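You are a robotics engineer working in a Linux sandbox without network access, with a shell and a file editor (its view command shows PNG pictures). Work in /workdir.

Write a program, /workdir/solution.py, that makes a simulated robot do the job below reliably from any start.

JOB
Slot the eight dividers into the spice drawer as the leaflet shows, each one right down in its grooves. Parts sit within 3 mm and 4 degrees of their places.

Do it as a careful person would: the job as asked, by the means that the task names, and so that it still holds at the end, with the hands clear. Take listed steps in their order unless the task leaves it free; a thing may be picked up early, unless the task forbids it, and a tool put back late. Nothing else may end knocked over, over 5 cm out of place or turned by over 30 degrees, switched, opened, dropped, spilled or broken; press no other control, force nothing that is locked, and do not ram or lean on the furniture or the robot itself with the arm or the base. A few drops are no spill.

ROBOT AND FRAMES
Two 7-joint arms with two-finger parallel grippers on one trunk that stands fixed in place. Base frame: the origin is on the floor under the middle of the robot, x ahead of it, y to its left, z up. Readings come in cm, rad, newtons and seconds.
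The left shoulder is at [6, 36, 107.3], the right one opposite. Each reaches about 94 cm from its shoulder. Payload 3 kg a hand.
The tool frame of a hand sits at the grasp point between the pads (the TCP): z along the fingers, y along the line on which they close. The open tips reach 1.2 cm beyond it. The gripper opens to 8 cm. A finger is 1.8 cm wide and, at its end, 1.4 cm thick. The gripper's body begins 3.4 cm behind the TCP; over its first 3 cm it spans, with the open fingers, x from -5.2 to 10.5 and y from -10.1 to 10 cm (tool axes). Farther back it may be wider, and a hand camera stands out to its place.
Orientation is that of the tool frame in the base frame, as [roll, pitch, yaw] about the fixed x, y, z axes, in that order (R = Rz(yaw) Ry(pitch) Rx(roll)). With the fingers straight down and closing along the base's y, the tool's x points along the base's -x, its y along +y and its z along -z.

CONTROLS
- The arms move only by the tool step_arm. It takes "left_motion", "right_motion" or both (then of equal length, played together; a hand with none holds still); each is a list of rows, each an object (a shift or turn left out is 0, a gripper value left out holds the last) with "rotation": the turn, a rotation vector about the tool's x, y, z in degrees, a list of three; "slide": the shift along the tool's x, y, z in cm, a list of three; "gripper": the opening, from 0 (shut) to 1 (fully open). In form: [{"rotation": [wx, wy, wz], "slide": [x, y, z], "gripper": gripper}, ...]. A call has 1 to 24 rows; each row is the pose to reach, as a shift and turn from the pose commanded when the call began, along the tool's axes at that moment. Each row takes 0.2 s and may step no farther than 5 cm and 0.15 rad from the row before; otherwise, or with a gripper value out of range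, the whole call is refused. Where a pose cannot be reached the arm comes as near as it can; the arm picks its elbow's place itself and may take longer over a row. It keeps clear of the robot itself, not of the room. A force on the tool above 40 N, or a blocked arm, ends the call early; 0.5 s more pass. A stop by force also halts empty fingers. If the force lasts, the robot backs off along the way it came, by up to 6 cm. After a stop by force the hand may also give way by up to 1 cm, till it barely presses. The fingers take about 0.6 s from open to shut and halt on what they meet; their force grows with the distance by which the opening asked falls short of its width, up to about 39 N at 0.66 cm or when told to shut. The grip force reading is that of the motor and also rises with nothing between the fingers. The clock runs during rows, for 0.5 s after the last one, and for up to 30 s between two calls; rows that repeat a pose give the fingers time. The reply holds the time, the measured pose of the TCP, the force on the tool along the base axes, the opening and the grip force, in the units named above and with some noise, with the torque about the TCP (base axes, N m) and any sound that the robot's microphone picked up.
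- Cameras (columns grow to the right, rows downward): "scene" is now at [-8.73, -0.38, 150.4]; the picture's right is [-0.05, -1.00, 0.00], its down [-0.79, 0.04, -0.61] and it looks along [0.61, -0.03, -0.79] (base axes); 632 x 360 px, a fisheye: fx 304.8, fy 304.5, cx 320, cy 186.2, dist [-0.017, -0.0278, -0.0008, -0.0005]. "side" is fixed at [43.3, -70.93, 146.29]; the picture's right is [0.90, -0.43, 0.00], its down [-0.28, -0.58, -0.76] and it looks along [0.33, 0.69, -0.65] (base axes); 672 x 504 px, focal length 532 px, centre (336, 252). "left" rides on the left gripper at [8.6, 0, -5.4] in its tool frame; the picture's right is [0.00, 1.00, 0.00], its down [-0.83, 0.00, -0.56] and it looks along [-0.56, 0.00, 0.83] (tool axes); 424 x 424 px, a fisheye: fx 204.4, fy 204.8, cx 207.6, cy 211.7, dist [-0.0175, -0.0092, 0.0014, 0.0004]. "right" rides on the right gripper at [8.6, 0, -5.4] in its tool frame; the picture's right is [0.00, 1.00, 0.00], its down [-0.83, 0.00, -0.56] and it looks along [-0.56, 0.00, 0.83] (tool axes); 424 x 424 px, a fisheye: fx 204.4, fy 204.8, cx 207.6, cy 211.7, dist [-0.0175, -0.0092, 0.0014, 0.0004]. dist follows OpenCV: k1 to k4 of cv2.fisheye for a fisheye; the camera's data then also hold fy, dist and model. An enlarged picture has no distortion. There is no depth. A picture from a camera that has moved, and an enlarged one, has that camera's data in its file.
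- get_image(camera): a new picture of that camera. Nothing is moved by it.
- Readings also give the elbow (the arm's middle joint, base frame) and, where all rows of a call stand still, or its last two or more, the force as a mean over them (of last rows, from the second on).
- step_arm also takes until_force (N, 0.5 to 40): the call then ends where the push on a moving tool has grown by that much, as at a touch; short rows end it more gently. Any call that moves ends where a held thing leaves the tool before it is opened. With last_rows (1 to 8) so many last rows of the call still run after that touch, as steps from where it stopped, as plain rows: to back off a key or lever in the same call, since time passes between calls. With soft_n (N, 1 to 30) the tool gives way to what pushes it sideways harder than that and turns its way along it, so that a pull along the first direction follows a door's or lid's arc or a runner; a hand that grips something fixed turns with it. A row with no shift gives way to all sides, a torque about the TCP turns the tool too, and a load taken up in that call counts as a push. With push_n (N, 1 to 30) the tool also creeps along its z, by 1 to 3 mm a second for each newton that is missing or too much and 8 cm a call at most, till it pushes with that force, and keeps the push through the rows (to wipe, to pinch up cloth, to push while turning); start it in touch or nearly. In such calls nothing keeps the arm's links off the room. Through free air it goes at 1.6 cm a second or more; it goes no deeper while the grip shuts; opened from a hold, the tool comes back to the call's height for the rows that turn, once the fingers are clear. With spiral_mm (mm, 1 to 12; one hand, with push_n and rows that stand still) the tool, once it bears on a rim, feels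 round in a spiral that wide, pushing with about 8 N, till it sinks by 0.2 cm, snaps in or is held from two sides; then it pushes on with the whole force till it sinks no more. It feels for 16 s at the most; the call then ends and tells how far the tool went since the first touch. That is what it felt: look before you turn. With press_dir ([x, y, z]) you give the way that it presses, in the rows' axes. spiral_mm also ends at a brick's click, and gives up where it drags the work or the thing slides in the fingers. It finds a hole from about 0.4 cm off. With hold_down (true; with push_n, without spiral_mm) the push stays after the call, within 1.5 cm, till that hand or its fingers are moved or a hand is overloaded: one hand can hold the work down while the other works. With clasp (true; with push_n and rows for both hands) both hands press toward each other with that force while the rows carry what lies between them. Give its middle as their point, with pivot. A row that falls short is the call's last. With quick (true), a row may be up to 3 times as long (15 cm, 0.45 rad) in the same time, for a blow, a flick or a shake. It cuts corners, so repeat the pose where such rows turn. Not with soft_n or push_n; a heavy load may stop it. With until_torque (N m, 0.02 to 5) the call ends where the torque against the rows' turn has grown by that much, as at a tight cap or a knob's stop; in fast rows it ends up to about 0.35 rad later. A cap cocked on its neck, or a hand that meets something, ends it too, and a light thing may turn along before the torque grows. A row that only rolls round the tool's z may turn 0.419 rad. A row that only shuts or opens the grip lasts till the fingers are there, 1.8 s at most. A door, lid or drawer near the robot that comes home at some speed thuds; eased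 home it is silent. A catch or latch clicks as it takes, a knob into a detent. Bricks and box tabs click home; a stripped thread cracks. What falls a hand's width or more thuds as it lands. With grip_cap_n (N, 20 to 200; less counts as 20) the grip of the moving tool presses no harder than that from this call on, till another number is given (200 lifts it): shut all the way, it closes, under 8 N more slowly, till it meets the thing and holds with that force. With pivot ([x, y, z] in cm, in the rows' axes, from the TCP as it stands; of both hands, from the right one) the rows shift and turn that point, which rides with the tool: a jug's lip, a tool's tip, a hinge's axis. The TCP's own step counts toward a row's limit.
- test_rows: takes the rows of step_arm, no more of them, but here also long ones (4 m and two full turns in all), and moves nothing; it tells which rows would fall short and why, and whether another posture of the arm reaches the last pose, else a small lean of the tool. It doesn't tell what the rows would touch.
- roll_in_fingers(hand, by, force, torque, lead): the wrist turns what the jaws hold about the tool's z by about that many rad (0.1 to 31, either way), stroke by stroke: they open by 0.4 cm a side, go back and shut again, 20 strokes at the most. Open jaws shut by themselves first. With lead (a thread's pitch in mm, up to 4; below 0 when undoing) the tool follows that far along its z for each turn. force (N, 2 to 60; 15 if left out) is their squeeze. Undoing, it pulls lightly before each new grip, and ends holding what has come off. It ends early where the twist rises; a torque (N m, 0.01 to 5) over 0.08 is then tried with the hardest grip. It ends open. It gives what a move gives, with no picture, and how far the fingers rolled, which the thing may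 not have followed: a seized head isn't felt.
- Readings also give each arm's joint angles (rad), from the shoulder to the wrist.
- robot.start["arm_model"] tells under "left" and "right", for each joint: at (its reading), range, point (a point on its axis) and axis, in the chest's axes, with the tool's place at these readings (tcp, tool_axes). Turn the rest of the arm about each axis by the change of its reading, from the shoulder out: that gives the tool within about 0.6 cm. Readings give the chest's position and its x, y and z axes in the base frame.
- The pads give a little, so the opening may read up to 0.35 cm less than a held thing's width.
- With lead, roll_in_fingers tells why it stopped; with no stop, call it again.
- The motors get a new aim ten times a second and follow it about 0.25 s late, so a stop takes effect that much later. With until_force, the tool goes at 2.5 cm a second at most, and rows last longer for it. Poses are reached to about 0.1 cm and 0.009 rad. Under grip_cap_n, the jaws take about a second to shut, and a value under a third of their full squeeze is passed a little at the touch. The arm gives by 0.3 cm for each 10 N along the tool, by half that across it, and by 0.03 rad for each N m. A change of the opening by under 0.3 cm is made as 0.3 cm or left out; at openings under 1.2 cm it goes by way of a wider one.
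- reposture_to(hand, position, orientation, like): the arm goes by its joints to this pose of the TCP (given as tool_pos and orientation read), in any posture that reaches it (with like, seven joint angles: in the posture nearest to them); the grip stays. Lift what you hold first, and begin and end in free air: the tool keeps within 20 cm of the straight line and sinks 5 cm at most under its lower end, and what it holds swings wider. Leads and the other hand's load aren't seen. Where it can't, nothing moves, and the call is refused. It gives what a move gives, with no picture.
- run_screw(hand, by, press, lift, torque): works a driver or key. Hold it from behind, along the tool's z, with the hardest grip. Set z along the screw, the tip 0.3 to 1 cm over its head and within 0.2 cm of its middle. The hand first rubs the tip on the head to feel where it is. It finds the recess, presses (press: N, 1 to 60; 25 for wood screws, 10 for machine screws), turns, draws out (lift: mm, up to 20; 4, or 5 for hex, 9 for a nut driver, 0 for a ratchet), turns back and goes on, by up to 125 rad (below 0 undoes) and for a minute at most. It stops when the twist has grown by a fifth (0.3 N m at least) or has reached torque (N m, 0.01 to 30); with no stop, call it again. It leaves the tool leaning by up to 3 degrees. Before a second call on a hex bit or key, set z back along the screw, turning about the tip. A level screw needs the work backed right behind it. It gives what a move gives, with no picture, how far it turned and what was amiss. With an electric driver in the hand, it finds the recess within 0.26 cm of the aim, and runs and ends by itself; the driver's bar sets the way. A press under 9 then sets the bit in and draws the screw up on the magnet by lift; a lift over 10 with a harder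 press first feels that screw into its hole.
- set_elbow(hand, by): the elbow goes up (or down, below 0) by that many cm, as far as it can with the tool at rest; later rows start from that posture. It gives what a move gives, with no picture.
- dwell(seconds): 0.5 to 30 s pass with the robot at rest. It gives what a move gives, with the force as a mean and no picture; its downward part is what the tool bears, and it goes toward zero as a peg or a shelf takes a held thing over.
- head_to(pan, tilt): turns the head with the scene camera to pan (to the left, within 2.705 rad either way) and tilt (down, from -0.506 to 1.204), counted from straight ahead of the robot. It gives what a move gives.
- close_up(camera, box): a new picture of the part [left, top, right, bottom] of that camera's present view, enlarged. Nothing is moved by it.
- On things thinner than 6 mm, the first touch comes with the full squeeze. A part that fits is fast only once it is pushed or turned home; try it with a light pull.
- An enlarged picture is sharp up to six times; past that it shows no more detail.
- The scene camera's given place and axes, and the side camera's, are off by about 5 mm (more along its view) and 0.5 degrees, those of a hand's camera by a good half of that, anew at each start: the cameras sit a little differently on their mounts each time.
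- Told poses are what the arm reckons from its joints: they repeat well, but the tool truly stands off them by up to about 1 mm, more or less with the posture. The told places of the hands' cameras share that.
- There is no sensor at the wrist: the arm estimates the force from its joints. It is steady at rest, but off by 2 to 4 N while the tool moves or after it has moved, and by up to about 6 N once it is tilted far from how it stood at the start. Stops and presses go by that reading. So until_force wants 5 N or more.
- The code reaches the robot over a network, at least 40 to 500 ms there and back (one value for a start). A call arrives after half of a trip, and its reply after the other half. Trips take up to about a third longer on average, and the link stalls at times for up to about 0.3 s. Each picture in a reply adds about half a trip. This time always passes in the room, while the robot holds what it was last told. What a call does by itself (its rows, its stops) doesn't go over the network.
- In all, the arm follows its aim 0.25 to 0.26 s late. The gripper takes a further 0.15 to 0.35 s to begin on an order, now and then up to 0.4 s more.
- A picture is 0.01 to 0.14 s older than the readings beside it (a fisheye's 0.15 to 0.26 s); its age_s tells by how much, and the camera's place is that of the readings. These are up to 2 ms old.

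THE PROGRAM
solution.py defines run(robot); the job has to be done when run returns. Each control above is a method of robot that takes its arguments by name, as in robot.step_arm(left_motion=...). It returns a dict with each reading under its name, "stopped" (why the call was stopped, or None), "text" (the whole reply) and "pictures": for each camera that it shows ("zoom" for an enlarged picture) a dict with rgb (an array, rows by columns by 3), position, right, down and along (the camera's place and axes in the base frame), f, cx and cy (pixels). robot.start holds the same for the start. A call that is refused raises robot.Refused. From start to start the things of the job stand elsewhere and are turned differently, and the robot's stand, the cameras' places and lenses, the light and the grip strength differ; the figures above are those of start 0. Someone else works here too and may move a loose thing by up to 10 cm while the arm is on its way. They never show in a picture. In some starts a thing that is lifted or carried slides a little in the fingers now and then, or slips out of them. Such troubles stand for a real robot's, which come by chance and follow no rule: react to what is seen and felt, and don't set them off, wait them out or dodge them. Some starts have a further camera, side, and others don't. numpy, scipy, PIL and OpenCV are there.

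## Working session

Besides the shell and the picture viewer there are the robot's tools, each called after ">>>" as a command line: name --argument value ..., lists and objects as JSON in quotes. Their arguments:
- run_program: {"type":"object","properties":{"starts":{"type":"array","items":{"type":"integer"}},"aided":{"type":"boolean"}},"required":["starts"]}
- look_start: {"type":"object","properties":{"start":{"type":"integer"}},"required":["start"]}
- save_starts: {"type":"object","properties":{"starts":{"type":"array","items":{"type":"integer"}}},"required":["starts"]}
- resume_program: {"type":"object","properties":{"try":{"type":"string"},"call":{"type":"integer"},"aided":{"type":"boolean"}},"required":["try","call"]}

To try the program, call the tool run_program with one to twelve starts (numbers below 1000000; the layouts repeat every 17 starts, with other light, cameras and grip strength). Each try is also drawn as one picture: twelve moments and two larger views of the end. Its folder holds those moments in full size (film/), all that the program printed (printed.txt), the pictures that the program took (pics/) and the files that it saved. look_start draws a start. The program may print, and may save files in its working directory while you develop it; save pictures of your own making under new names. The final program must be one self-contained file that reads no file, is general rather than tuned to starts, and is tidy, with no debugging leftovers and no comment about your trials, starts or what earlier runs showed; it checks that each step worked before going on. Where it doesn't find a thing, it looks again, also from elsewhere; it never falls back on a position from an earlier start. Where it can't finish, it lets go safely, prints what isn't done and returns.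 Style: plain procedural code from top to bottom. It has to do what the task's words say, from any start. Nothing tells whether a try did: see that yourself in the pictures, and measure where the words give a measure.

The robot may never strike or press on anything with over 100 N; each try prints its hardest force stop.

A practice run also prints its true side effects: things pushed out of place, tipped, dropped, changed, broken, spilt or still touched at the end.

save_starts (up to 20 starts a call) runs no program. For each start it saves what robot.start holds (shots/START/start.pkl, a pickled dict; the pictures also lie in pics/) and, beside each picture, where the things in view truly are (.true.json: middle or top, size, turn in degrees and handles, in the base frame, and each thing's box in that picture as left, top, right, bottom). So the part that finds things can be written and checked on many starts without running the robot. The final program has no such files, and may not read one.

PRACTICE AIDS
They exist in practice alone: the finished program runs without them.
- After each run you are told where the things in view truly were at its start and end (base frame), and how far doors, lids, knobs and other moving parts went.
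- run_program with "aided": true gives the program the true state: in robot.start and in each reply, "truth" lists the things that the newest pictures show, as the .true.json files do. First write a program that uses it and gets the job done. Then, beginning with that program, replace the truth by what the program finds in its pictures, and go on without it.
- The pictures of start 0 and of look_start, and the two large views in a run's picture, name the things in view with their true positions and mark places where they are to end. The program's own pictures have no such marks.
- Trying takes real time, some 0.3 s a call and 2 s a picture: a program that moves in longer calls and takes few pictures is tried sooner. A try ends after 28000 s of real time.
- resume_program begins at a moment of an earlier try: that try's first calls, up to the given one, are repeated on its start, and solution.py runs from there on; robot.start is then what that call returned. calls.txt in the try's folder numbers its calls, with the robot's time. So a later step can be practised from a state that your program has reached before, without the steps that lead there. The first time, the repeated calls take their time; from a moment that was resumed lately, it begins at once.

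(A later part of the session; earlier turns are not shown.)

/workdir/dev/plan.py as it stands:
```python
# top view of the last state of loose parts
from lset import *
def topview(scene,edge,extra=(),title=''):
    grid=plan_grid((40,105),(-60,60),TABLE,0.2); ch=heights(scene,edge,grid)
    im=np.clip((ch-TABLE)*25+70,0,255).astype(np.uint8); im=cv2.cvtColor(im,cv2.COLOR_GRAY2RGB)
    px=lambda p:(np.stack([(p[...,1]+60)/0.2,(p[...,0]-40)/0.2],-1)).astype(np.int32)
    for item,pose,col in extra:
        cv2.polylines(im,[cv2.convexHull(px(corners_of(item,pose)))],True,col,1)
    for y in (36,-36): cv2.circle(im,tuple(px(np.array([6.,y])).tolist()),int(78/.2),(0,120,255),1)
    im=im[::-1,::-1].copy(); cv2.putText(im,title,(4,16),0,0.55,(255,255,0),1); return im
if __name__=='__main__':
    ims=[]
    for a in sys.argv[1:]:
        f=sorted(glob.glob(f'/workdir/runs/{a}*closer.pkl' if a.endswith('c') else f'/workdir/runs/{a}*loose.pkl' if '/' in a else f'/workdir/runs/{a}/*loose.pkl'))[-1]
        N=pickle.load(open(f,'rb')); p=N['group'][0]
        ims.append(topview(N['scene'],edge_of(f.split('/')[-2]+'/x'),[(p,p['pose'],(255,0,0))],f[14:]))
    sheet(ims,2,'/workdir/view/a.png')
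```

>>> run_program --starts '[0,2,3,5,7,8,13,14]' --aided true

```text
start 0: the program ran to its end; ended at 1103 s after 500 calls; force stops 0; side effects: none; picture: runs/022_start0/film.png
truly, at the start (base frame, cm): spice drawer middle [79.1, 6.0, 77.4], turned -97.0 degrees; long divider middle [83.2, 47.1, 77.4], turned 3.0 degrees; long divider middle [83.6, 38.1, 77.4], turned 3.0 degrees; cross divider middle [70.0, -23.4, 77.4], turned 26.0 degrees; cross divider middle [72.0, -27.5, 77.4], turned 26.0 degrees; cross divider middle [74.0, -31.5, 77.4], turned 26.0 degrees; cross divider middle [75.9, -35.6, 77.4], turned 26.0 degrees; short divider middle [83.4, 42.6, 77.4], turned 3.0 degrees; short divider middle [83.8, 33.6, 77.4], turned 3.0 degrees; strip stand middle [83.5, 40.4, 75.2], turned -87.0 degrees; strip stand middle [73.0, -29.5, 75.2], turned -64.0 degrees
truly, at the end (base frame, cm): spice drawer middle [65.7, 6.2, 77.4], turned -92.0 degrees; long divider middle [71.4, 6.0, 77.3], turned -92.0 degrees; long divider middle [63.8, 6.3, 77.3], turned -92.0 degrees; cross divider middle [68.0, 17.3, 77.3], turned -2.0 degrees; cross divider middle [67.8, 11.7, 77.3], turned -2.0 degrees; cross divider middle [67.6, 6.2, 77.3], turned -2.0 degrees; cross divider middle [67.2, -5.1, 77.3], turned 178.0 degrees; short divider middle [74.3, 0.3, 77.3], turned -2.0 degrees; short divider middle [90.0, 11.9, 74.3], turned 117.0 degrees; strip stand middle [73.1, -29.8, 75.2], turned -64.0 degrees

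start 2: the program ran to its end; ended at 1052 s after 478 calls; force stops 1, the hardest at 40 N; side effects: sd short2 on the floor; picture: runs/022_start2/film.png
truly, at the start (base frame, cm): spice drawer middle [75.1, 10.9, 77.4], turned 92.0 degrees; long divider middle [74.7, 50.0, 77.4], turned -1.0 degrees; long divider middle [74.5, 41.0, 77.4], turned -1.0 degrees; cross divider middle [83.6, -16.1, 77.4], turned 13.0 degrees; cross divider middle [84.6, -20.5, 77.4], turned 13.0 degrees; cross divider middle [85.6, -24.9, 77.4], turned 13.0 degrees; cross divider middle [86.6, -29.3, 77.4], turned 13.0 degrees; short divider middle [74.6, 45.5, 77.4], turned -1.0 degrees; short divider middle [74.5, 36.5, 77.4], turned -1.0 degrees; strip stand middle [85.1, -22.7, 75.2], turned -77.0 degrees; strip stand middle [74.6, 43.3, 75.2], turned -91.0 degrees
truly, at the end (base frame, cm): spice drawer middle [64.7, 9.1, 77.4], turned 92.0 degrees; long divider middle [59.0, 8.8, 77.3], turned -88.0 degrees; long divider middle [66.6, 9.1, 77.3], turned -88.0 degrees; cross divider middle [63.2, -2.2, 77.3], turned -178.0 degrees; cross divider middle [63.1, 3.4, 77.3], turned -178.0 degrees; cross divider middle [62.8, 9.0, 77.3], turned -178.0 degrees; cross divider middle [62.4, 20.1, 77.3], turned 2.0 degrees; short divider middle [74.6, 45.5, 77.4], turned -1.0 degrees; short divider middle [41.9, 10.9, 0.3], turned -150.0 degrees; strip stand middle [74.6, 43.3, 75.2], turned -91.0 degrees

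start 3: the program ran to its end; ended at 757 s after 428 calls; force stops 0; side effects: none; picture: runs/022_start3/film.png
truly, at the start (base frame, cm): spice drawer middle [75.1, 6.3, 77.4], turned -90.0 degrees; long divider middle [78.2, 47.9, 77.4], turned -11.0 degrees; long divider middle [76.5, 39.1, 77.4], turned -11.0 degrees; cross divider middle [75.9, -20.1, 77.4], turned -10.0 degrees; cross divider middle [75.2, -24.6, 77.4], turned -10.0 degrees; cross divider middle [74.4, -29.0, 77.4], turned -10.0 degrees; cross divider middle [73.7, -33.4, 77.4], turned -10.0 degrees; short divider middle [77.4, 43.5, 77.4], turned -11.0 degrees; short divider middle [75.7, 34.7, 77.4], turned -11.0 degrees; strip stand middle [74.8, -26.8, 75.2], turned -100.0 degrees
truly, at the end (base frame, cm): spice drawer middle [73.7, 6.3, 77.4], turned -90.0 degrees; long divider middle [79.4, 6.3, 77.3], turned -90.0 degrees; long divider middle [71.7, 6.2, 77.3], turned -90.0 degrees; cross divider middle [75.6, 17.5, 77.3], turned 0.0 degrees; cross divider middle [75.6, 11.9, 77.3], turned 0.0 degrees; cross divider middle [75.6, 6.3, 77.3], turned 0.0 degrees; cross divider middle [75.6, -4.9, 77.3], turned 0.0 degrees; short divider middle [68.7, 0.7, 77.3], turned -180.0 degrees; short divider middle [82.5, 0.7, 77.3], turned 0.0 degrees; strip stand middle [77.0, 41.3, 75.2], turned -101.0 degrees; strip stand middle [74.8, -27.0, 75.2], turned -100.0 degrees

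start 5: the program ran to its end; ended at 756 s after 310 calls; force stops 0; side effects: none; picture: runs/022_start5/film.png
truly, at the start (base frame, cm): spice drawer middle [75.6, 6.7, 77.4], turned -93.0 degrees; long divider middle [76.4, 45.9, 77.4], turned 15.0 degrees; long divider middle [78.8, 37.3, 77.4], turned 15.0 degrees; cross divider middle [85.5, -21.0, 77.4], turned -15.0 degrees; cross divider middle [84.4, -25.4, 77.4], turned -15.0 degrees; cross divider middle [83.3, -29.7, 77.4], turned -15.0 degrees; cross divider middle [82.1, -34.1, 77.4], turned -15.0 degrees; short divider middle [77.6, 41.6, 77.4], turned 15.0 degrees; short divider middle [79.9, 32.9, 77.4], turned 15.0 degrees; strip stand middle [78.2, 39.4, 75.2], turned -75.0 degrees
truly, at the end (base frame, cm): spice drawer middle [66.6, 6.6, 77.4], turned -87.0 degrees; long divider middle [72.3, 6.9, 77.3], turned 93.0 degrees; long divider middle [64.7, 6.5, 77.3], turned -87.0 degrees; cross divider middle [68.0, 17.9, 77.3], turned 3.0 degrees; cross divider middle [68.2, 12.3, 77.3], turned 2.0 degrees; cross divider middle [79.1, -14.3, 74.8], turned 0.0 degrees; cross divider middle [68.5, 6.7, 77.3], turned 3.0 degrees; short divider middle [77.6, 41.6, 77.4], turned 15.0 degrees; short divider middle [79.9, 32.9, 77.4], turned 15.0 degrees; strip stand middle [78.2, 39.4, 75.2], turned -75.0 degrees

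start 7: the program ran to its end; ended at 1430 s after 575 calls; force stops 0; side effects: none; picture: runs/022_start7/film.png
truly, at the start (base frame, cm): spice drawer middle [79.4, 7.1, 77.4], turned -78.0 degrees; long divider middle [80.3, 50.3, 77.4], turned -2.0 degrees; long divider middle [80.0, 41.3, 77.4], turned -2.0 degrees; cross divider middle [82.5, -22.4, 77.4], turned 5.0 degrees; cross divider middle [82.9, -26.8, 77.4], turned 5.0 degrees; cross divider middle [83.3, -31.3, 77.4], turned 5.0 degrees; cross divider middle [83.7, -35.8, 77.4], turned 5.0 degrees; short divider middle [80.2, 45.8, 77.4], turned -2.0 degrees; short divider middle [79.9, 36.8, 77.4], turned -2.0 degrees; strip stand middle [80.1, 43.5, 75.2], turned -92.0 degrees
truly, at the end (base frame, cm): spice drawer middle [78.9, 6.8, 77.4], turned -77.0 degrees; long divider middle [84.4, 8.1, 77.3], turned -77.0 degrees; long divider middle [77.0, 6.4, 77.3], turned -77.0 degrees; cross divider middle [78.2, 18.2, 77.3], turned -167.0 degrees; cross divider middle [79.4, 12.7, 77.3], turned 13.0 degrees; cross divider middle [80.7, 7.3, 77.3], turned 13.0 degrees; cross divider middle [83.3, -3.7, 77.3], turned -167.0 degrees; short divider middle [75.3, 0.3, 77.3], turned -167.0 degrees; short divider middle [88.7, 3.4, 77.3], turned 13.0 degrees; strip stand middle [80.1, 43.6, 75.2], turned -92.0 degrees

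start 8: the program ran to its end; ended at 1362 s after 596 calls; force stops 0; side effects: none; picture: runs/022_start8/film.png
truly, at the start (base frame, cm): spice drawer middle [73.9, 8.2, 77.4], turned -89.0 degrees; long divider middle [76.1, 49.9, 77.4], turned 3.0 degrees; long divider middle [76.5, 40.9, 77.4], turned 3.0 degrees; cross divider middle [75.8, -22.6, 77.4], turned 11.0 degrees; cross divider middle [76.7, -27.0, 77.4], turned 11.0 degrees; cross divider middle [77.6, -31.4, 77.4], turned 11.0 degrees; cross divider middle [78.4, -35.8, 77.4], turned 11.0 degrees; short divider middle [76.3, 45.4, 77.4], turned 3.0 degrees; short divider middle [76.7, 36.4, 77.4], turned 3.0 degrees; strip stand middle [76.4, 43.2, 75.2], turned -87.0 degrees; strip stand middle [77.1, -29.2, 75.2], turned -79.0 degrees
truly, at the end (base frame, cm): spice drawer middle [74.0, 7.8, 77.4], turned -90.0 degrees; long divider middle [79.7, 7.9, 77.3], turned -90.0 degrees; long divider middle [72.1, 7.9, 77.3], turned 90.0 degrees; cross divider middle [75.8, 19.0, 77.3], turned -180.0 degrees; cross divider middle [75.9, 13.4, 77.3], turned -180.0 degrees; cross divider middle [75.9, 7.9, 77.3], turned 0.0 degrees; cross divider middle [76.0, -3.4, 77.3], turned -180.0 degrees; short divider middle [69.1, 2.2, 77.3], turned -179.0 degrees; short divider middle [82.8, 2.3, 77.3], turned 0.0 degrees; strip stand middle [76.8, 42.6, 75.2], turned -87.0 degrees; strip stand middle [77.3, -30.2, 75.2], turned -77.0 degrees

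start 13: the program ran to its end; ended at 1528 s after 663 calls; force stops 1, the hardest at 40 N; side effects: none; picture: runs/022_start13/film.png
truly, at the start (base frame, cm): spice drawer middle [75.3, 3.3, 77.4], turned -97.0 degrees; long divider middle [70.1, 43.6, 77.4], turned 16.0 degrees; long divider middle [72.6, 35.0, 77.4], turned 16.0 degrees; cross divider middle [79.7, -26.5, 77.4], turned 10.0 degrees; cross divider middle [80.5, -30.9, 77.4], turned 10.0 degrees; cross divider middle [81.2, -35.4, 77.4], turned 10.0 degrees; cross divider middle [82.0, -39.8, 77.4], turned 10.0 degrees; short divider middle [71.4, 39.3, 77.4], turned 16.0 degrees; short divider middle [73.9, 30.6, 77.4], turned 16.0 degrees; strip stand middle [72.0, 37.1, 75.2], turned -74.0 degrees
truly, at the end (base frame, cm): spice drawer middle [73.4, 2.9, 77.4], turned -99.0 degrees; long divider middle [79.0, 2.0, 77.3], turned 81.0 degrees; long divider middle [71.5, 3.2, 77.3], turned 81.0 degrees; cross divider middle [76.9, 13.6, 77.3], turned -9.0 degrees; cross divider middle [76.1, 8.1, 77.3], turned 171.0 degrees; cross divider middle [75.3, 2.6, 77.3], turned 171.0 degrees; cross divider middle [73.6, -8.5, 77.3], turned 171.0 degrees; short divider middle [67.6, -1.9, 77.3], turned 172.0 degrees; short divider middle [81.3, -4.0, 77.3], turned -9.0 degrees; strip stand middle [72.0, 37.3, 75.2], turned -74.0 degrees

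start 14: the program ran to its end; ended at 1579 s after 744 calls; force stops 1, the hardest at 40 N; side effects: none; picture: runs/022_start14/film.png
truly, at the start (base frame, cm): spice drawer middle [76.5, 2.6, 77.4], turned -84.0 degrees; long divider middle [71.2, 45.6, 77.4], turned 5.0 degrees; long divider middle [72.0, 36.6, 77.4], turned 5.0 degrees; cross divider middle [72.1, -26.9, 77.4], turned -24.0 degrees; cross divider middle [70.3, -31.1, 77.4], turned -24.0 degrees; cross divider middle [68.5, -35.2, 77.4], turned -24.0 degrees; cross divider middle [66.7, -39.3, 77.4], turned -24.0 degrees; short divider middle [71.6, 41.1, 77.4], turned 5.0 degrees; short divider middle [72.4, 32.1, 77.4], turned 5.0 degrees; strip stand middle [69.4, -33.1, 75.2], turned -114.0 degrees; strip stand middle [71.8, 38.9, 75.2], turned -85.0 degrees
truly, at the end (base frame, cm): spice drawer middle [76.2, 2.3, 77.4], turned -85.0 degrees; long divider middle [81.9, 2.8, 77.3], turned 95.0 degrees; long divider middle [74.3, 2.2, 77.3], turned -85.0 degrees; cross divider middle [77.2, 13.6, 77.3], turned -175.0 degrees; cross divider middle [77.6, 8.1, 77.3], turned -175.0 degrees; cross divider middle [78.1, 2.5, 77.3], turned 5.0 degrees; cross divider middle [79.1, -8.7, 77.3], turned 5.0 degrees; short divider middle [71.8, -3.7, 77.3], turned -175.0 degrees; short divider middle [85.4, -2.6, 77.3], turned 5.0 degrees; strip stand middle [71.6, 39.3, 75.2], turned -84.0 degrees; strip stand middle [69.6, -32.7, 75.2], turned -114.0 degrees
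```

```bash
cd /workdir; python3 dev/drops.py 022 | cut -c1-620; grep -h unwind runs/022*/log.txt
```

```text
== 022_start0
   cross | !of the fingers L0.9 [73.8, -31.7, 77.4 y26.0 t0] W87,87 c0.94 | D(65.94 -17.45 L1.48 [69.9, -18.0, 74.8 y18.0 t104] W0,0 G-5.3,0.7,12 | !fallen cross divider L1.64 [66.2, -20.3, 74.3 y27.0 t90] W8,8 c0.91 m0.88 S0.05
   cross | D(65.76 -20.02 L1.4 [72.1, -18.5, 74.8 y26.0 t104] W0,0 G-7.6,1.2,12 | !fallen cross divider L1.45 [63.3, -22.3, 74.8 y25.0 t102] W340,200 c0.83 m0.5 | !the drawer's floor UNWIND S0.15
   short | D(78.48 15.30 L1.69 [90.0, 11.9, 74.3 y117.0 t90] W0,0 G-1.9,0.2,0 R5.4,5.9 S0.03
   short L1.61 [90.0, 11.9, 74.3 y117.0 t90] W0,0 G-2.0,0.1,0 R5.4,5.8 | !not be taken L1.6 W0,0 G-2.0,0.1,0 R5.4,5.8 | !not be taken L1.67 W0,0 G-2.0,0.1,0 R5.4,5.9 | !not be taken L1.66 W0,0 G-2.0,0.1,0 R5.4,5.9 | !not be taken L1.52 W0,0 G-2.0,0.1,0 R5.3,5.8 | !not be taken L1.64 W0,0 G-2.0,0.1,0 R5.4,5.8 | !not be taken L1.71 W0,0 G-2.0,0.2,0 R5.4,5.9 | !not be taken L1.67 W0,0 G-2.0,0.1,0 R5.4,5.9 | !not be taken L1.66 W0,0 G-2.0,0.1,0 R5.4,5.8 | !not be taken L1.62 W0,0 G-2.0,0.1,0 R5.4,5.8 | !not be taken L1.66 W0,0 G-2.0,0.1,0 R5.4,5.8 | !not be taken | Stopped: the fallen short divi
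== 022_start13
   cross | D(66.99 -6.07 L1.78 [77.7, -11.4, 78.9 y14.0 t82] W671,200 c0.9 m0.74 S0.04
   cross UNWIND | D(68.15 -14.16 L1.66 [75.6, -18.3, 74.3 y6.0 t90] W14,14 c0.96 | !it was sent L1.63 W8,8 c0.93 | !it was sent L1.61 [72.5, -9.4, 80.3 y6.0 t90] W446,200 c0.68 m0.74 S0.12
   cross | D(66.88 -16.09 L1.64 [74.3, -18.5, 74.3 y4.0 t90] W10,10 c0.88 m0.82 S0.1
   cross | D(65.72 -22.33 L1.46 [74.6, -21.7, 74.3 y6.0 t90] W0,0 G-3.6,1.1,10 | !fallen cross divider L1.58 [62.8, -24.7, 74.3 y10.0 t90] W70,70 c0.96 m0.32 | !on the divider L1.37 [61.5, -24.2, 74.3 y14.0 t90] W28,28 c0.94 m0.7 S0.03
   short | D(70.90 5.72 L0.67 [71.2, 10.5, 81.2 y8.0 t37] W30,30 c0.83 S0.12
   short | D(65.30 23.27 L1.38 [70.2, 25.4, 74.8 y16.0 t103] W0,0 G-7.8,-2.3,0 R-0.2,7.0 | !fallen short divider L1.52 W0,0 G-5.9,1.1,4 | !fallen short divider L1.67 [70.7, 25.0, 74.7 y16.0 t100] W0,0 G-6.3,1.1,4 | !fallen short divider L1.66 [72.6, 23.9, 74.3 y16.0 t90] W0,0 G-6.3,1.2,2 | !fallen short divider L1.46 [77.9, 21.3, 74.3 y16.0 t90] W18,2 c0.85 m0.84 S0.09 | All eight dividers are down in
== 022_start14
   long | D(68.37 23.76 L1.4 [65.4, 25.9, 74.3 y8.0 t90] W0,0 G-6.7,-1.4,9 | !fallen long divider L1.57 [59.4, 25.9, 74.3 y-2.0 t90] W460,200 c0.98 m0.75 S0.05
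   long | D(70.49 26.06 L1.61 [72.2, 26.5, 74.3 y5.0 t90] W12,12 c0.98 m0.72 S0.04
   cross | D(60.34 -0.61 L1.62 [66.8, -4.5, 80.2 y-11.0 t90] W931,200 c0.83 m0.88 S0.01
   cross | D(60.16 -5.57 L1.52 [67.4, -11.1, 80.2 y-8.0 t91] W571,200 c0.83 m0.75 S0.02
   cross UNWIND | D(60.01 -11.96 L1.4 [66.5, -18.4, 74.8 y4.0 t104] W0,0 R-0.2,5.4 | !fallen cross divider L1.57 W0,0 G-2.1,-0.5,14 | !fallen cross divider L1.72 [61.5, -17.5, 74.3 y17.0 t90] W12,12 c0.98 | !it was sent L1.76 W12,12 c0.98 m0.87 S0.16
   cross UNWIND | D(59.88 -18.21 L1.69 [65.9, -17.5, 74.3 y-11.0 t90] W8,8 c0.98 m0.79 | !the drawer's floor UNWIND S0.1
   short | !it should stand L0.88 [72.3, 32.6, 77.4 y5.0 t8] W50,50 c0.89 | D(70.98 13.11 L0.76 [68.7, 19.4, 81.7 y4.0 t15] W159,159 c0.81 | !enter its grooves S0.13
   short | D(68.96 34.58 L1.58 [68.8, 39.3, 76.8 y29.0 t90] W76,32 c0.9 m0.81 UNWIND S0.2 | All eight dividers are down in
== 022_start2
   cross | D(68.54 -8.51 L0.98 [76.1, -10.2, 76.5 y7.0 t13] W8,8 c0.83 S0.04
   cross | D(75.99 -19.95 L0.97 [83.2, -22.8, 77.4 y11.0 t0] W105,105 c0.91 | !it was sent L0.96 [76.1, -17.6, 77.4 y15.0 t0] W107,107 c0.87 | !the drawer's floor S0.08
   short | D(69.97 31.29 L1.51 [64.6, 30.9, 74.3 y5.0 t90] W0,0 G-7.6,-3.7,12 | !fallen short divider L1.47 [62.9, 31.5, 74.3 y-3.0 t90] W0,0 G-6.5,-2.2,8 | !fallen short divider L1.53 [59.0, 33.3, 74.3 y-20.0 t90] W0,0 G-3.8,-0.8,12 | !fallen short divider L1.5 [58.1, 34.4, 74.3 y-30.0 t90] W3,3 c0.83 m0.18 | !be made out L0.43 [63.1, 3.4, 77.3 y-178.0 t0] L0.72 [63.2, -2.2, 77.3 y-178.0 t0] W0,0 | !not be taken L0.54 W0,0 | !not be taken L0.72 W0,0 | !not be taken L0.43 L0.83 W0,0 | !not be taken L0.84 [62.4, 20.1, 77.3 y2.0 t0] W8,8 c0.26 W7,7 c0.15 | !do not agree L0.48 W0,0 | !not be taken | Stopped: the sho
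== 022_start3
   short | !of the fingers L0.8 [75.5, 34.7, 77.4 y-11.0 t0] W31,31 c0.83 | D(75.35 12.76 L1.09 [73.5, 17.2, 80.1 y41.0 t90] W56,18 c0.74 m0.8 UNWIND S0.17
   short | D(75.49 38.28 L1.61 [80.5, 46.3, 76.8 y-12.0 t90] W71,9 c0.84 m0.89 | !in the fingers m0.64 | !in the fingers m0.8 UNWIND S0.07 | All eight dividers are down in
== 022_start5
   cross | D(70.76 -12.51 L1.42 [79.1, -14.3, 74.8 y0.0 t103] W0,0 R-0.4,0.5 S0.05
   cross L1.43 [79.1, -14.3, 74.8 y0.0 t103] W0,0 R-0.4,0.6 | !not be taken L1.42 W0,0 R-0.4,0.6 | !not be taken L1.47 W0,0 R-0.4,0.6 | !not be taken L1.43 W0,0 R-0.4,0.6 | !not be taken L1.47 W0,0 R-0.4,0.6 | !not be taken L1.49 W0,0 R-0.4,0.6 | !not be taken L1.43 W0,0 R-0.4,0.6 | !not be taken L1.54 W0,0 R-0.4,0.6 | !not be taken L1.43 W0,0 R-0.4,0.6 | !not be taken L1.46 W0,0 R-0.4,0.6 | !not be taken L1.52 W0,0 R-0.4,0.6 | !not be taken | Stopped: the fallen cross divi
== 022_start7
   long | !of the fingers L0.88 [80.0, 50.3, 77.4 y-2.0 t0] W117,117 c0.85 S0.04
   cross | D(66.55 -1.04 L1.59 [75.0, -3.5, 80.2 y8.0 t90] W301,200 c0.81 m0.77 S0.04
   cross | D(72.17 -13.55 L1.62 [82.0, -25.9, 76.8 y4.0 t90] W6,6 c0.8 m0.75 S0.03
   cross | D(71.78 -15.18 L0.98 [78.6, -18.6, 76.5 y7.0 t0] W75,75 c0.83 UNWIND S0.09
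   cross | D(73.60 -24.34 L1.65 [80.8, -27.1, 76.8 y4.0 t90] W493,200 c0.84 m0.77 S0.12
   short | !of the fingers L0.94 [79.7, 36.8, 77.4 y-2.0 t0] W36,36 c0.89 | D(78.09 17.07 L0.8 [80.7, 18.0, 78.7 y46.0 t104] W57,57 UNWIND c0.73 m0.86 S0.13
   short | D(74.14 29.78 L1.39 [78.5, 31.0, 74.8 y-25.0 t90] W0,0 G-8.1,0.6,0 R-0.5,6.3 | !fallen short divider UNWIND L1.41 W2,1 c0.87 m0.75 UNWIND S0.07 | All eight dividers are down in
== 022_start8
   long | !of the fingers L0.76 [76.0, 49.9, 77.4 y3.0 t0] W141,141 c0.88 S0.09
   cross | D(65.41 -1.44 L1.36 [70.6, -4.3, 80.2 y8.0 t90] W546,200 c0.79 m0.9 S0.09
   cross | D(67.48 -12.75 L1.46 [73.9, -14.2, 74.3 y8.0 t90] W0,0 G-6.7,0.7,10 | !fallen cross divider L1.43 [63.4, -20.1, 74.3 y22.0 t90] W156,156 c0.89 m0.86 S0.1
   cross | D(65.07 -6.64 L1.5 [74.1, -15.1, 74.3 y4.0 t90] W0,0 G-6.4,0.6,10 | !fallen cross divider L1.51 [65.2, -19.9, 74.3 y22.0 t90] W58,58 c0.82 m0.71 S0.15
   cross UNWIND | D(65.38 -14.85 L1.42 [72.8, -19.9, 74.8 y13.0 t102] W0,0 G-1.3,1.3,16 | !fallen cross divider L1.43 [63.8, -21.9, 74.7 y13.0 t102] W308,200 c0.86 m0.86 S0.09
   short | D(75.81 24.08 L0.63 [75.4, 29.1, 76.5 y3.0 t0] W50,50 c0.92 S0.07
   short | D(73.59 37.69 L1.35 [73.0, 43.0, 76.8 y34.0 t90] W74,36 c0.87 m0.81 UNWIND S0.06 | All eight dividers are down in
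unwind left [1.513, -1.436, -1.119, 2.194, -1.183, 1.841, 0.649]
unwind right [-2.416, 0.384, 2.269, 2.307, -0.325, 1.101, 0.038]
unwind right [-2.189, 0.508, 2.091, 2.283, -0.475, 1.171, 0.155]
unwind right [-2.391, 0.384, 2.253, 2.295, -0.332, 1.117, 0.047]
unwind left [1.709, 0.552, -2.056, 2.274, 0.522, 1.197, -0.621]
unwind left [-1.634, -0.824, 1.183, 2.255, 0.766, 1.354, -0.806]
unwind left [-2.201, 0.494, 2.096, 2.283, -0.456, 1.166, 0.141]
unwind left [-2.416, 0.377, 2.271, 2.3, -0.321, 1.11, 0.037]
unwind left [1.611, 0.672, -1.997, 2.267, 0.63, 1.26, -0.698]
unwind right [-2.084, 0.621, 2.025, 2.281, -0.588, 1.222, 0.255]
unwind left [1.705, 0.565, -2.051, 2.283, 0.531, 1.192, -0.635]
unwind left [-2.429, 0.368, 2.285, 2.299, -0.314, 1.112, 0.035]
unwind right [-2.196, 0.489, 2.096, 2.274, -0.457, 1.178, 0.143]
unwind left [1.562, 0.733, -1.979, 2.262, 0.695, 1.297, -0.752]
```

```bash
cd /workdir; for r in 2 13; do echo == $r; awk '/=====.*short/{f=1} f' runs/022_start$r/log.txt | grep -v "flips\|tried\|locate" | grep -A7 "^drag_way" | cut -c1-215 | head -40; done
```

```text
== 2
drag_way (64.52 30.91 74.00 | -174.21 0.00 0.00) (57.02 33.91 74.00 | 155.79 0.00 0.00) -7.6 -3.7 12
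  move left (64.52 30.91 87.87 | -84.21 0.00 0.00) err [ 0.1  -0.   -0.   -0.46 -0.2   0.88] [-0.9, -0.2, 0.5] [-0.01, -0.06, 0.07] 6.01 0.1 J [-0.   0.4  0.1] T 623.9 None 
  move left (64.52 30.91 77.37 | -84.21 0.00 0.00) err [ 0.01 -0.05  0.01  0.36  0.    0.18] [-0.3, 0.2, -0.5] [-0.12, 0.03, -0.05] 6.01 0.0 J [-0.   0.6  0.1] T 628.7 None 
  move left (64.52 30.91 74.87 | -84.21 0.00 0.00) err [ 0.02  0.02 -0.94  0.04 -0.   -0.52] [-1.1, 0.4, 0.9] [-0.09, -0.03, 0.0] 6.01 0.2 J [-0.   0.7  0.1] T 630.5 stopped in row 7 (left hand): the force on the to
  move left (57.02 33.91 75.81 | -114.21 0.00 0.00) err [ 8.000e-02  4.740e+00  1.000e-02  1.600e-01 -2.000e-02 -3.008e+01] [-1.9, 0.4, -1.2] [-0.02, -0.19, -0.05] 6.01 0.1 J [-0.1  0.6  0.1] T 632.2 stopped in row 
  move left (61.38 32.04 87.90 | -96.98 0.00 -0.09) err [ 0.    0.02 -0.   -0.12 -0.2   0.  ] [-0.6, 0.4, -2.0] [0.03, -0.08, -0.02] 6.01 0.1 J [-0.1  0.3  0.2] T 634.3 None 
TROUBLE there was no room round the fallen short divider
Trying again: there was no room round the fallen short divider.
--
drag_way (62.85 31.50 74.00 | 176.97 0.00 0.00) (56.85 34.50 74.00 | 146.97 0.00 0.00) -6.5 -2.2 8
  move left (62.85 31.50 87.91 | 86.97 10.00 0.00) err [ -3.77  -1.31  -5.1  -10.    -5.49 214.93] [-0.4, 1.0, -0.6] [-0.28, 0.08, -0.04] 6.01 0.0 J [ 0.1  0.3 -0.1] T 666.9 None 
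  move left (62.85 31.50 87.91 | 86.97 10.00 0.00) err [-0.15 -0.03 -0.21 -0.21 -0.79  9.11] [-0.9, -0.6, 1.1] [0.04, 0.0, 0.0] 6.01 0.0 J [ 0.4  0.4 -0.3] T 671.8 None 
  move left (62.85 31.50 87.91 | 86.97 10.00 0.00) err [ 0.05 -0.03 -0.05  0.09 -0.05 -0.26] [-1.4, -0.1, 0.5] [-0.04, -0.05, 0.07] 6.01 0.0 J [ 0.4  0.4 -0.3] T 672.8 None 
  move left (62.85 31.50 77.41 | 86.97 10.00 0.00) err [ 0.   -0.01  0.07  0.17 -0.05 -0.06] [-0.6, -0.1, 0.3] [-0.16, 0.04, 0.03] 6.01 0.1 J [ 0.3  0.6 -0.2] T 677.6 None 
  move left (62.85 31.50 74.91 | 86.97 10.00 0.00) err [ 0.16  0.04 -1.05  0.05 -0.15 -0.06] [-0.3, 0.0, 0.7] [-0.06, 0.05, -0.01] 6.01 0.0 J [ 0.3  0.6 -0.2] T 679.4 stopped in row 6 (left hand): the force on the t
  move left (56.85 34.50 75.97 | 56.97 10.00 -0.00) err [-0.09 -0.23  0.06  1.48 -0.05  0.47] [1.0, -1.1, 9.6] [-0.16, -0.35, -0.07] 6.03 0.9 J [ 0.2  0.5 -0.1] T 681.4 None 
  move left (57.09 34.44 87.90 | 56.70 9.97 -0.89) err [ 0.06  0.02  0.35 -1.15  0.6  -0.3 ] [0.4, 0.4, -1.6] [-0.19, 0.02, -0.06] 6.01 0.1 J [ 0.3  0.3 -0.2] T 683.6 None 
--
drag_way (58.94 33.26 74.00 | 160.60 0.00 0.00) (57.44 35.26 74.00 | 145.60 0.00 0.00) -3.8 -0.8 12
  move left (58.94 33.26 87.89 | 70.60 0.00 0.00) err [-3.2400e+00  6.1000e-01 -3.7700e+00  1.3000e-01 -2.0000e-02  1.7797e+02] [-1.1, -0.1, 0.3] [0.03, -0.03, 0.05] 6.01 0.0 J [ 0.5  0.2 -0.5] T 709.2 None 
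  move left (58.94 33.26 87.89 | 70.60 0.00 0.00) err [ 0.03 -0.01 -0.01  0.16 -0.3   0.56] [-0.8, -0.3, -0.1] [-0.08, -0.07, -0.1] 6.01 0.1 J [ 0.9  0.4 -0.8] T 713.8 None 
  move left (58.94 33.26 77.39 | 70.60 0.00 0.00) err [ 0.01 -0.    0.07  0.16 -0.4  -0.14] [-1.2, -0.5, 0.3] [-0.1, -0.12, 0.05] 6.01 0.1 J [ 0.7  0.6 -0.5] T 718.5 None 
  move left (58.94 33.26 74.89 | 70.60 0.00 0.00) err [-0.04 -0.05 -0.95  0.06 -0.4  -0.14] [-1.5, -0.6, 0.8] [0.05, -0.1, 0.03] 6.01 0.2 J [ 0.6  0.7 -0.5] T 720.4 stopped in row 7 (left hand): the force on the too
  move left (57.44 35.26 75.84 | 55.60 0.00 0.00) err [ 0.06  0.04  0.   -0.06  0.2   0.48] [-2.1, -3.3, 8.7] [0.03, -0.04, 0.02] 5.98 0.1 J [ 0.6  0.6 -0.5] T 721.5 None 
  move left (57.37 35.23 87.90 | 55.32 0.11 0.03) err [-0.08 -0.02  0.35  0.02  0.3  -0.1 ] [-0.9, -0.2, -1.4] [-0.03, -0.11, 0.05] 6.01 0.0 J [ 0.8  0.3 -0.7] T 723.7 None 
TROUBLE there was no room round the fallen short divider
== 13
drag_way (70.18 25.60 74.00 | -164.63 0.00 0.00) (86.68 23.60 74.00 | -164.63 0.00 0.00) -7.8 -2.3 0
room -0.2 7.0 (63.96 -4.50 74.00 | -93.08 0.00 0.00)
  move left (52.00 46.00 108.00 | 0.00 0.00 0.00) err [ -5.91  -7.33   3.73   0.43  -0.   100.66] [0.2, 2.7, -0.2] [-0.15, -0.14, 0.07] 2.81 0.0 J [ 0.8 -0.1 -0.8] T 1226.8 None 
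  move left (52.00 46.00 108.00 | 0.00 0.00 0.00) err [-0.02 -0.04  0.02  0.16  0.    0.36] [-0.3, 2.7, -1.1] [-0.2, -0.15, 0.11] 2.81 0.0 J [ 0.6 -0.3 -0.7] T 1229.8 None 
  move right (61.55 -13.54 88.89 | -8.08 0.13 0.11) err [ 0.08  0.02 -0.01 -0.37  0.47  0.16] [-2.3, 2.5, -1.1] [-0.23, -0.02, -0.06] 3.59 0.0 J [-0.4  0.6  0.9] T 1233.6 None 
  move right (61.78 -13.77 82.87 | -8.14 0.08 0.02) err [-0.09 -0.07 -0.    0.2  -0.44  0.15] [-1.6, 1.6, -2.5] [-0.17, 0.06, 0.08] 3.59 0.0 J [-0.3  0.7  0.7] T 1235.5 None 
  move right (61.78 -13.77 79.87 | -8.14 0.08 0.02) err [-0.01  0.04 -0.03  0.2  -0.44  0.15] [-1.1, 1.3, -0.5] [-0.19, 0.03, 0.02] 3.59 0.0 J [-0.3  0.8  0.7] T 1237.5 None 
  grip right 1.2 40.8 [-0.7, 1.4, -2.6] None
--
drag_way (70.20 25.63 74.00 | -164.40 0.00 0.00) (83.70 18.63 74.00 | -164.40 0.00 0.00) -5.9 1.1 4
  move left (70.20 25.63 88.24 | -74.40 -10.00 0.00) err [ 0.04  0.06 -0.02 -0.44  0.15  0.7 ] [-0.7, 1.8, -0.4] [-0.25, -0.35, 0.02] 6.0 0.0 J [ 0.3  0.5 -0.2] T 1280.5 None 
  move left (70.20 25.63 77.74 | -74.40 -10.00 0.00) err [ 0.04  0.01 -0.08  0.33  0.55 -0.19] [-0.8, 2.3, 0.6] [-0.29, -0.21, 0.17] 6.0 0.0 J [ 0.3  0.7 -0.1] T 1285.4 None 
  move left (70.20 25.63 75.24 | -74.40 -10.00 0.00) err [-0.31 -0.05 -1.29  0.13  0.55 -0.19] [-2.0, 2.5, 1.0] [-0.29, -0.24, 0.15] 6.0 0.1 J [ 0.2  0.8 -0.1] T 1287.3 stopped in row 6 (left hand): the force on the
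  move left (83.70 18.63 76.57 | -74.40 -10.00 0.00) err [ 4.04 -4.43  0.54 -0.04 -0.15  0.01] [-1.7, 1.7, 1.8] [0.07, -0.23, 0.05] 6.0 0.0 J [ 0.3  1.  -0.1] T 1290.1 stopped in row 11 (left hand): the force on the
  move left (78.38 21.18 87.90 | -74.40 -10.08 0.02) err [ 0.02  0.05 -0.07  0.   -0.    0.  ] [1.0, 1.4, 0.5] [-0.18, 0.05, -0.02] 6.0 0.0 J [ 0.3  0.8 -0.1] T 1292.5 None 
TROUBLE there was no room round the fallen short divider
Trying again: there was no room round the fallen short divider.
--
drag_way (70.73 25.30 74.00 | -164.22 0.00 0.00) (84.23 19.30 74.00 | -164.22 0.00 0.00) -6.3 1.1 4
  move left (70.73 25.30 88.13 | -74.22 -20.00 -0.00) err [-0.   -0.    0.06  0.19 -0.19  0.68] [0.0, 2.5, 0.8] [-0.35, -0.12, 0.1] 6.0 0.1 J [ 0.2  0.5 -0.1] T 1322.1 None 
  move left (70.73 25.30 77.63 | -74.22 -20.00 -0.00) err [-0.05 -0.04 -0.06 -0.   -0.19 -0.17] [0.0, 2.4, 0.7] [-0.3, -0.19, 0.19] 6.0 0.0 J [0.1 0.7 0. ] T 1327.1 None 
  move left (70.73 25.30 75.13 | -74.22 -20.00 -0.00) err [-0.41 -0.07 -1.29  0.1  -0.19 -0.17] [-1.0, 1.8, 1.4] [-0.28, -0.25, 0.23] 6.0 0.0 J [ 0.1  0.8 -0. ] T 1329.1 stopped in row 6 (left hand): the force on th
  move left (84.23 19.30 76.48 | -74.22 -20.00 -0.00) err [0.09 0.08 1.11 0.   1.01 0.11] [-3.9, 7.5, 6.3] [-0.36, -0.03, -0.03] 6.0 0.1 J [ 0.2  1.2 -0.1] T 1332.9 None 
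  move left (84.39 19.03 87.90 | -74.29 -19.42 0.02) err [-0.09 -0.02  0.3  -0.39 -0.3  -0.19] [0.4, 1.9, 0.1] [-0.47, -0.09, 0.05] 6.0 0.1 J [ 0.2  1.  -0.1] T 1335.3 None 
TROUBLE there was no room round the fallen short divider
Trying again: there was no room round the fallen short divider.
--
drag_way (72.67 24.16 74.00 | -163.85 0.00 0.00) (84.67 19.16 74.00 | -163.85 0.00 0.00) -6.3 1.2 2
  move left (72.67 24.16 87.79 | -73.85 -10.00 -0.00) err [ 0.07 -0.02  0.01  0.37 -0.75  0.06] [-0.2, 2.7, -0.5] [-0.31, -0.18, 0.05] 6.0 0.2 J [ 0.3  0.6 -0.2] T 1365.4 None 
  move left (72.67 24.16 77.29 | -73.85 -10.00 -0.00) err [-0.01  0.    0.01  0.2   0.15  0.26] [0.7, 3.0, -0.6] [-0.29, 0.04, 0.19] 6.0 0.0 J [ 0.3  0.8 -0.1] T 1370.4 None 
  move left (72.67 24.16 74.79 | -73.85 -10.00 -0.00) err [-0.21 -0.01 -1.14  0.    0.15  0.26] [0.2, 2.6, 1.0] [-0.3, -0.22, 0.15] 6.0 0.2 J [ 0.3  0.8 -0.1] T 1372.3 stopped in row 6 (left hand): the force on the 
  move left (84.67 19.16 75.95 | -73.85 -10.00 -0.00) err [ 0.09  0.05  0.62  0.05  0.55 -0.63] [-2.4, 4.2, 2.1] [-0.45, -0.02, 0.11] 5.98 0.0 J [ 0.2  1.3 -0.1] T 1375.7 None 
  move left (84.73 19.16 87.90 | -73.49 -9.68 -0.09) err [-0.03 -0.09  0.12  0.03  0.    0.2 ] [-0.2, 2.3, -1.5] [-0.36, 0.01, -0.16] 6.0 0.1 J [ 0.3  1.1 -0.1] T 1378.1 None 
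TROUBLE there was no room round the fallen short divider
Trying again: there was no room round the fallen short divider.
```

```bash
cd /workdir; awk '/=====.*short/{f=1} f' runs/022_start2/log.txt | grep -v "locate" | grep -A42 "^closer" | cut -c1-235 | head -50; ls runs/022_start2 | grep meeting; cd dev; export OMP_NUM_THREADS=1; python3 plan.py 022_start0 022_start5
```

```text
closer 0.83 [-0.    0.    0.02 -0.98 -0.18 -0.75]
  move left (53.42 37.05 78.02 | -29.34 -24.26 -0.38) err [ 0.03  0.03 -0.02  0.41  0.04 -0.41] [-1.8, 0.0, 1.2] [-0.08, 0.04, 0.01] 6.6 0.1 J [ 0.6  0.5 -0.5] T 752.1 None 
  move left (54.41 36.47 75.47 | -29.34 -24.26 -0.38) err [ 0.03 -0.03 -0.05 -0.53 -0.05 -0.04] [-2.1, 0.0, 2.8] [0.01, 0.06, -0.08] 6.59 0.0 J [ 0.6  0.6 -0.5] T 753.9 None 
  move left (54.41 36.47 75.47 | -29.34 -24.26 -0.38) err [ 0.03 -0.01 -0.04 -0.45 -0.05  0.14] [-2.0, -0.6, 2.9] [0.0, 0.05, -0.07] 6.58 0.0 J [ 0.6  0.6 -0.5] T 754.7 None 
  grip left 4.89 30.3 [-1.7, -0.5, 4.1] None
  move left (54.46 36.48 87.90 | -29.60 -24.12 -0.21) err [ 0.18  0.06  0.15  0.26  0.2  -0.09] [-2.4, -1.2, 0.1] [0.12, -0.22, 0.08] 3.8 0.0 J [ 0.7  0.2 -0.6] T 758.5 stopped in row 8 (left hand): the held thing left the tool; the co
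  move left (66.98 3.68 97.48 | -29.54 -24.01 -0.38) err [ 0.01 -0.02  0.04 -0.24  0.2  -0.09] [-2.0, -0.7, 0.4] [0.04, -0.13, 0.06] 0.0 23.4 J [ 1.1  0.5 -0.7] T 762.8 None -2.793]
chest position: [0.01, -0.0, 107.3]
chest axes: [[1.0, 0.0, 0.0], [0.0, 1.0, 0.0], [0.0, 0.0, 1.0]]
head pan, tilt: [-0.002, 0.618]
heard: thud, thud, thud
stops so far: 1, the hardest at 40 N
  move left (66.98 3.68 97.48 | -180.00 -0.00 45.04) err [ 8.000e-02  6.000e-02 -4.000e-02  1.316e+01  1.859e+01 -8.333e+01] [-0.2, -1.1, 0.9] [0.11, 0.13, -0.06] 0.0 23.5 J [ 0.6  0.4 -0.2] T 767.8 None 
  move left (66.98 3.68 97.48 | -180.00 -0.00 45.04) err [-0.01 -0.02  0.02 -0.36 -0.    0.28] [1.0, -0.6, -0.2] [0.12, -0.01, -0.14] 0.0 23.7 J [ 0.4  0.5 -0.1] T 771.1 None 
  move right (62.36 -11.08 107.60 | 17.36 -16.63 42.48) err [ 0.02 -0.01  0.02  0.41  0.34 -0.04] [-4.4, -1.4, -0.2] [0.06, -0.1, -0.76] 4.0 0.0 J [-0.2  0.1  0.4] T 774.7 None 
  move right (62.36 -4.01 100.53 | 17.36 -16.63 42.48) err [-0.04 -0.02 -0.01 -0.38 -0.14  0.04] [-4.6, 0.3, -0.6] [0.08, -0.06, -0.62] 4.0 0.1 J [-0.1  0.3  0.5] T 776.4 None 
   tried [0.18 0.19 0.16 0.15]
   flips [ 1.2 -0.9 -1.  -0. ]
meeting 0.18 [ 0.29 -0.15  0.23 -7.78  3.83  3.15]
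TROUBLE the divider in the fingers could not be made out
  grip left 1.2 0.0 [0.6, -1.7, 0.3] None
  move left (66.96 7.27 100.97 | 180.00 0.11 45.24) err [-0.02 -0.05  0.02 -0.1   0.28  0.  ] [0.4, -2.6, 0.7] [0.34, -0.02, -0.07] 1.2 0.1 J [ 0.4  0.4 -0.1] T 779.5 None 
  grip right 5.2 0.1 [-3.6, -0.3, 1.0] None
  move right (62.37 -7.54 104.08 | 17.28 -16.67 42.72) err [-0.01 -0.02 -0.11  0.06 -0.13  0.14] [-4.0, 2.3, -1.5] [-0.02, -0.11, -0.47] 5.2 0.0 J [-0.1  0.2  0.4] T 781.8 None 
Trying again: the divider in the fingers could not be made out.
  move right (52.00 -46.00 108.00 | 0.00 0.00 0.00) err [ 0.05  0.05  0.08 -0.16 -0.2  -0.06] [-1.9, 1.5, -0.2] [-0.05, -0.01, -0.32] 5.2 0.0 J [-0.4 -0.2  0.2] T 785.3 None 
  move left (58.64 -1.15 96.00 | 27.13 0.00 0.00) err [ -6.3    2.08  -2.78  44.94 -27.23 199.02] [-0.1, -0.8, -0.5] [-0.05, -0.1, 0.07] 2.79 0.0 J [ 0.7  0.4 -0.3] T 790.3 None 
  move left (58.64 -1.15 96.00 | 27.13 0.00 0.00) err [-0.6   0.23 -0.28  4.05  1.48 18.17] [0.1, 0.5, -0.3] [-0.03, -0.01, 0.02] 2.79 0.1 J [ 1.2  0.5 -0.7] T 795.2 None 
  move left (58.64 -1.15 96.00 | 27.13 0.00 0.00) err [ 0.05  0.02  0.08  0.56 -0.3   0.8 ] [-0.7, -0.1, -0.2] [-0.06, 0.03, -0.06] 2.79 0.0 J [ 1.2  0.5 -0.7] T 796.8 None 
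  move left (62.47 6.09 96.00 | -82.87 0.00 0.00) err [-0.01  0.05 -0.06  0.56  0.7  -0.67] [-1.3, -0.7, -0.1] [-0.02, -0.14, -0.05] 2.79 0.1 J [ 0.8  0.4 -0.4] T 802.0 None 
  move left (67.96 0.02 96.00 | 167.13 0.00 0.00) err [ 0.01  0.06  0.03 -0.04 -0.    0.25] [-1.1, 0.0, 0.7] [-0.1, -0.03, -0.1] 2.79 0.0 J [ 0.6  0.6 -0.1] T 807.2 None 
   flips [1.2 0.9 1.8 1.2]
   flips [3.9 1.6 4.2 1.3]
   flips [4.8 1.9 2.4 1.8]
   flips [2.4 6.3 3.1 4. ]
   flips [3.4 3.2 4.7 3.1]
   flips [7.2 5.6 4.8 3.9]
   flips [5.7 2.1 4.8 2.2]
   flips [6.9 5.3 7.3 6.6]
   flips [4.4 2.  3.4 3. ]
   flips [3.  4.3 4.7 6.5]
   flips [7.7 7.5 4.7 6.3]
   flips [5.1 2.5 3.1 2.4]
--
closer 0.26 [-0.1   0.02  0.06 -1.65 -0.03  5.08]
pick_up_way 7 7 [(np.float64(13.3), 'left', '(1.40 -0.00 -0.90 | -0.00 7.00 180.00)', '(0.00 0.00 0.00 | 0.00 0.00 0.00)')]
  move left (49.80 30.98 87.90 | 88.38 25.78 1.12) err [-0.04  0.09 -0.03 -0.    0.    0.  ] [-0.3, -0.2, -0.6] [-0.01, 0.01, 0.02] 2.79 0.0 J [-0.4  0.1  0.4] T 1015.6 None 
  move left (50.00 31.89 89.00 | 92.01 32.56 4.30) err [ 0.04 -0.08  0.01  0.24  0.29 -0.13] [0.1, -2.1, 0.2] [0.14, 0.01, 0.09] 2.79 0.0 J [-0.4  0.1  0.3] T 1016.6 None 
  move left (50.00 31.89 81.93 | 92.01 32.56 4.30) err [-0.08  0.13 -0.   -0.17 -0.42 -0.01] [0.1, -1.4, 0.2] [0.16, 0.03, 0.0] 2.79 0.0 J [-0.4  0.3  0.3] T 1018.1 None 
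   flips [2.  1.3 1.7 1.3]
n128_meeting.pkl
```

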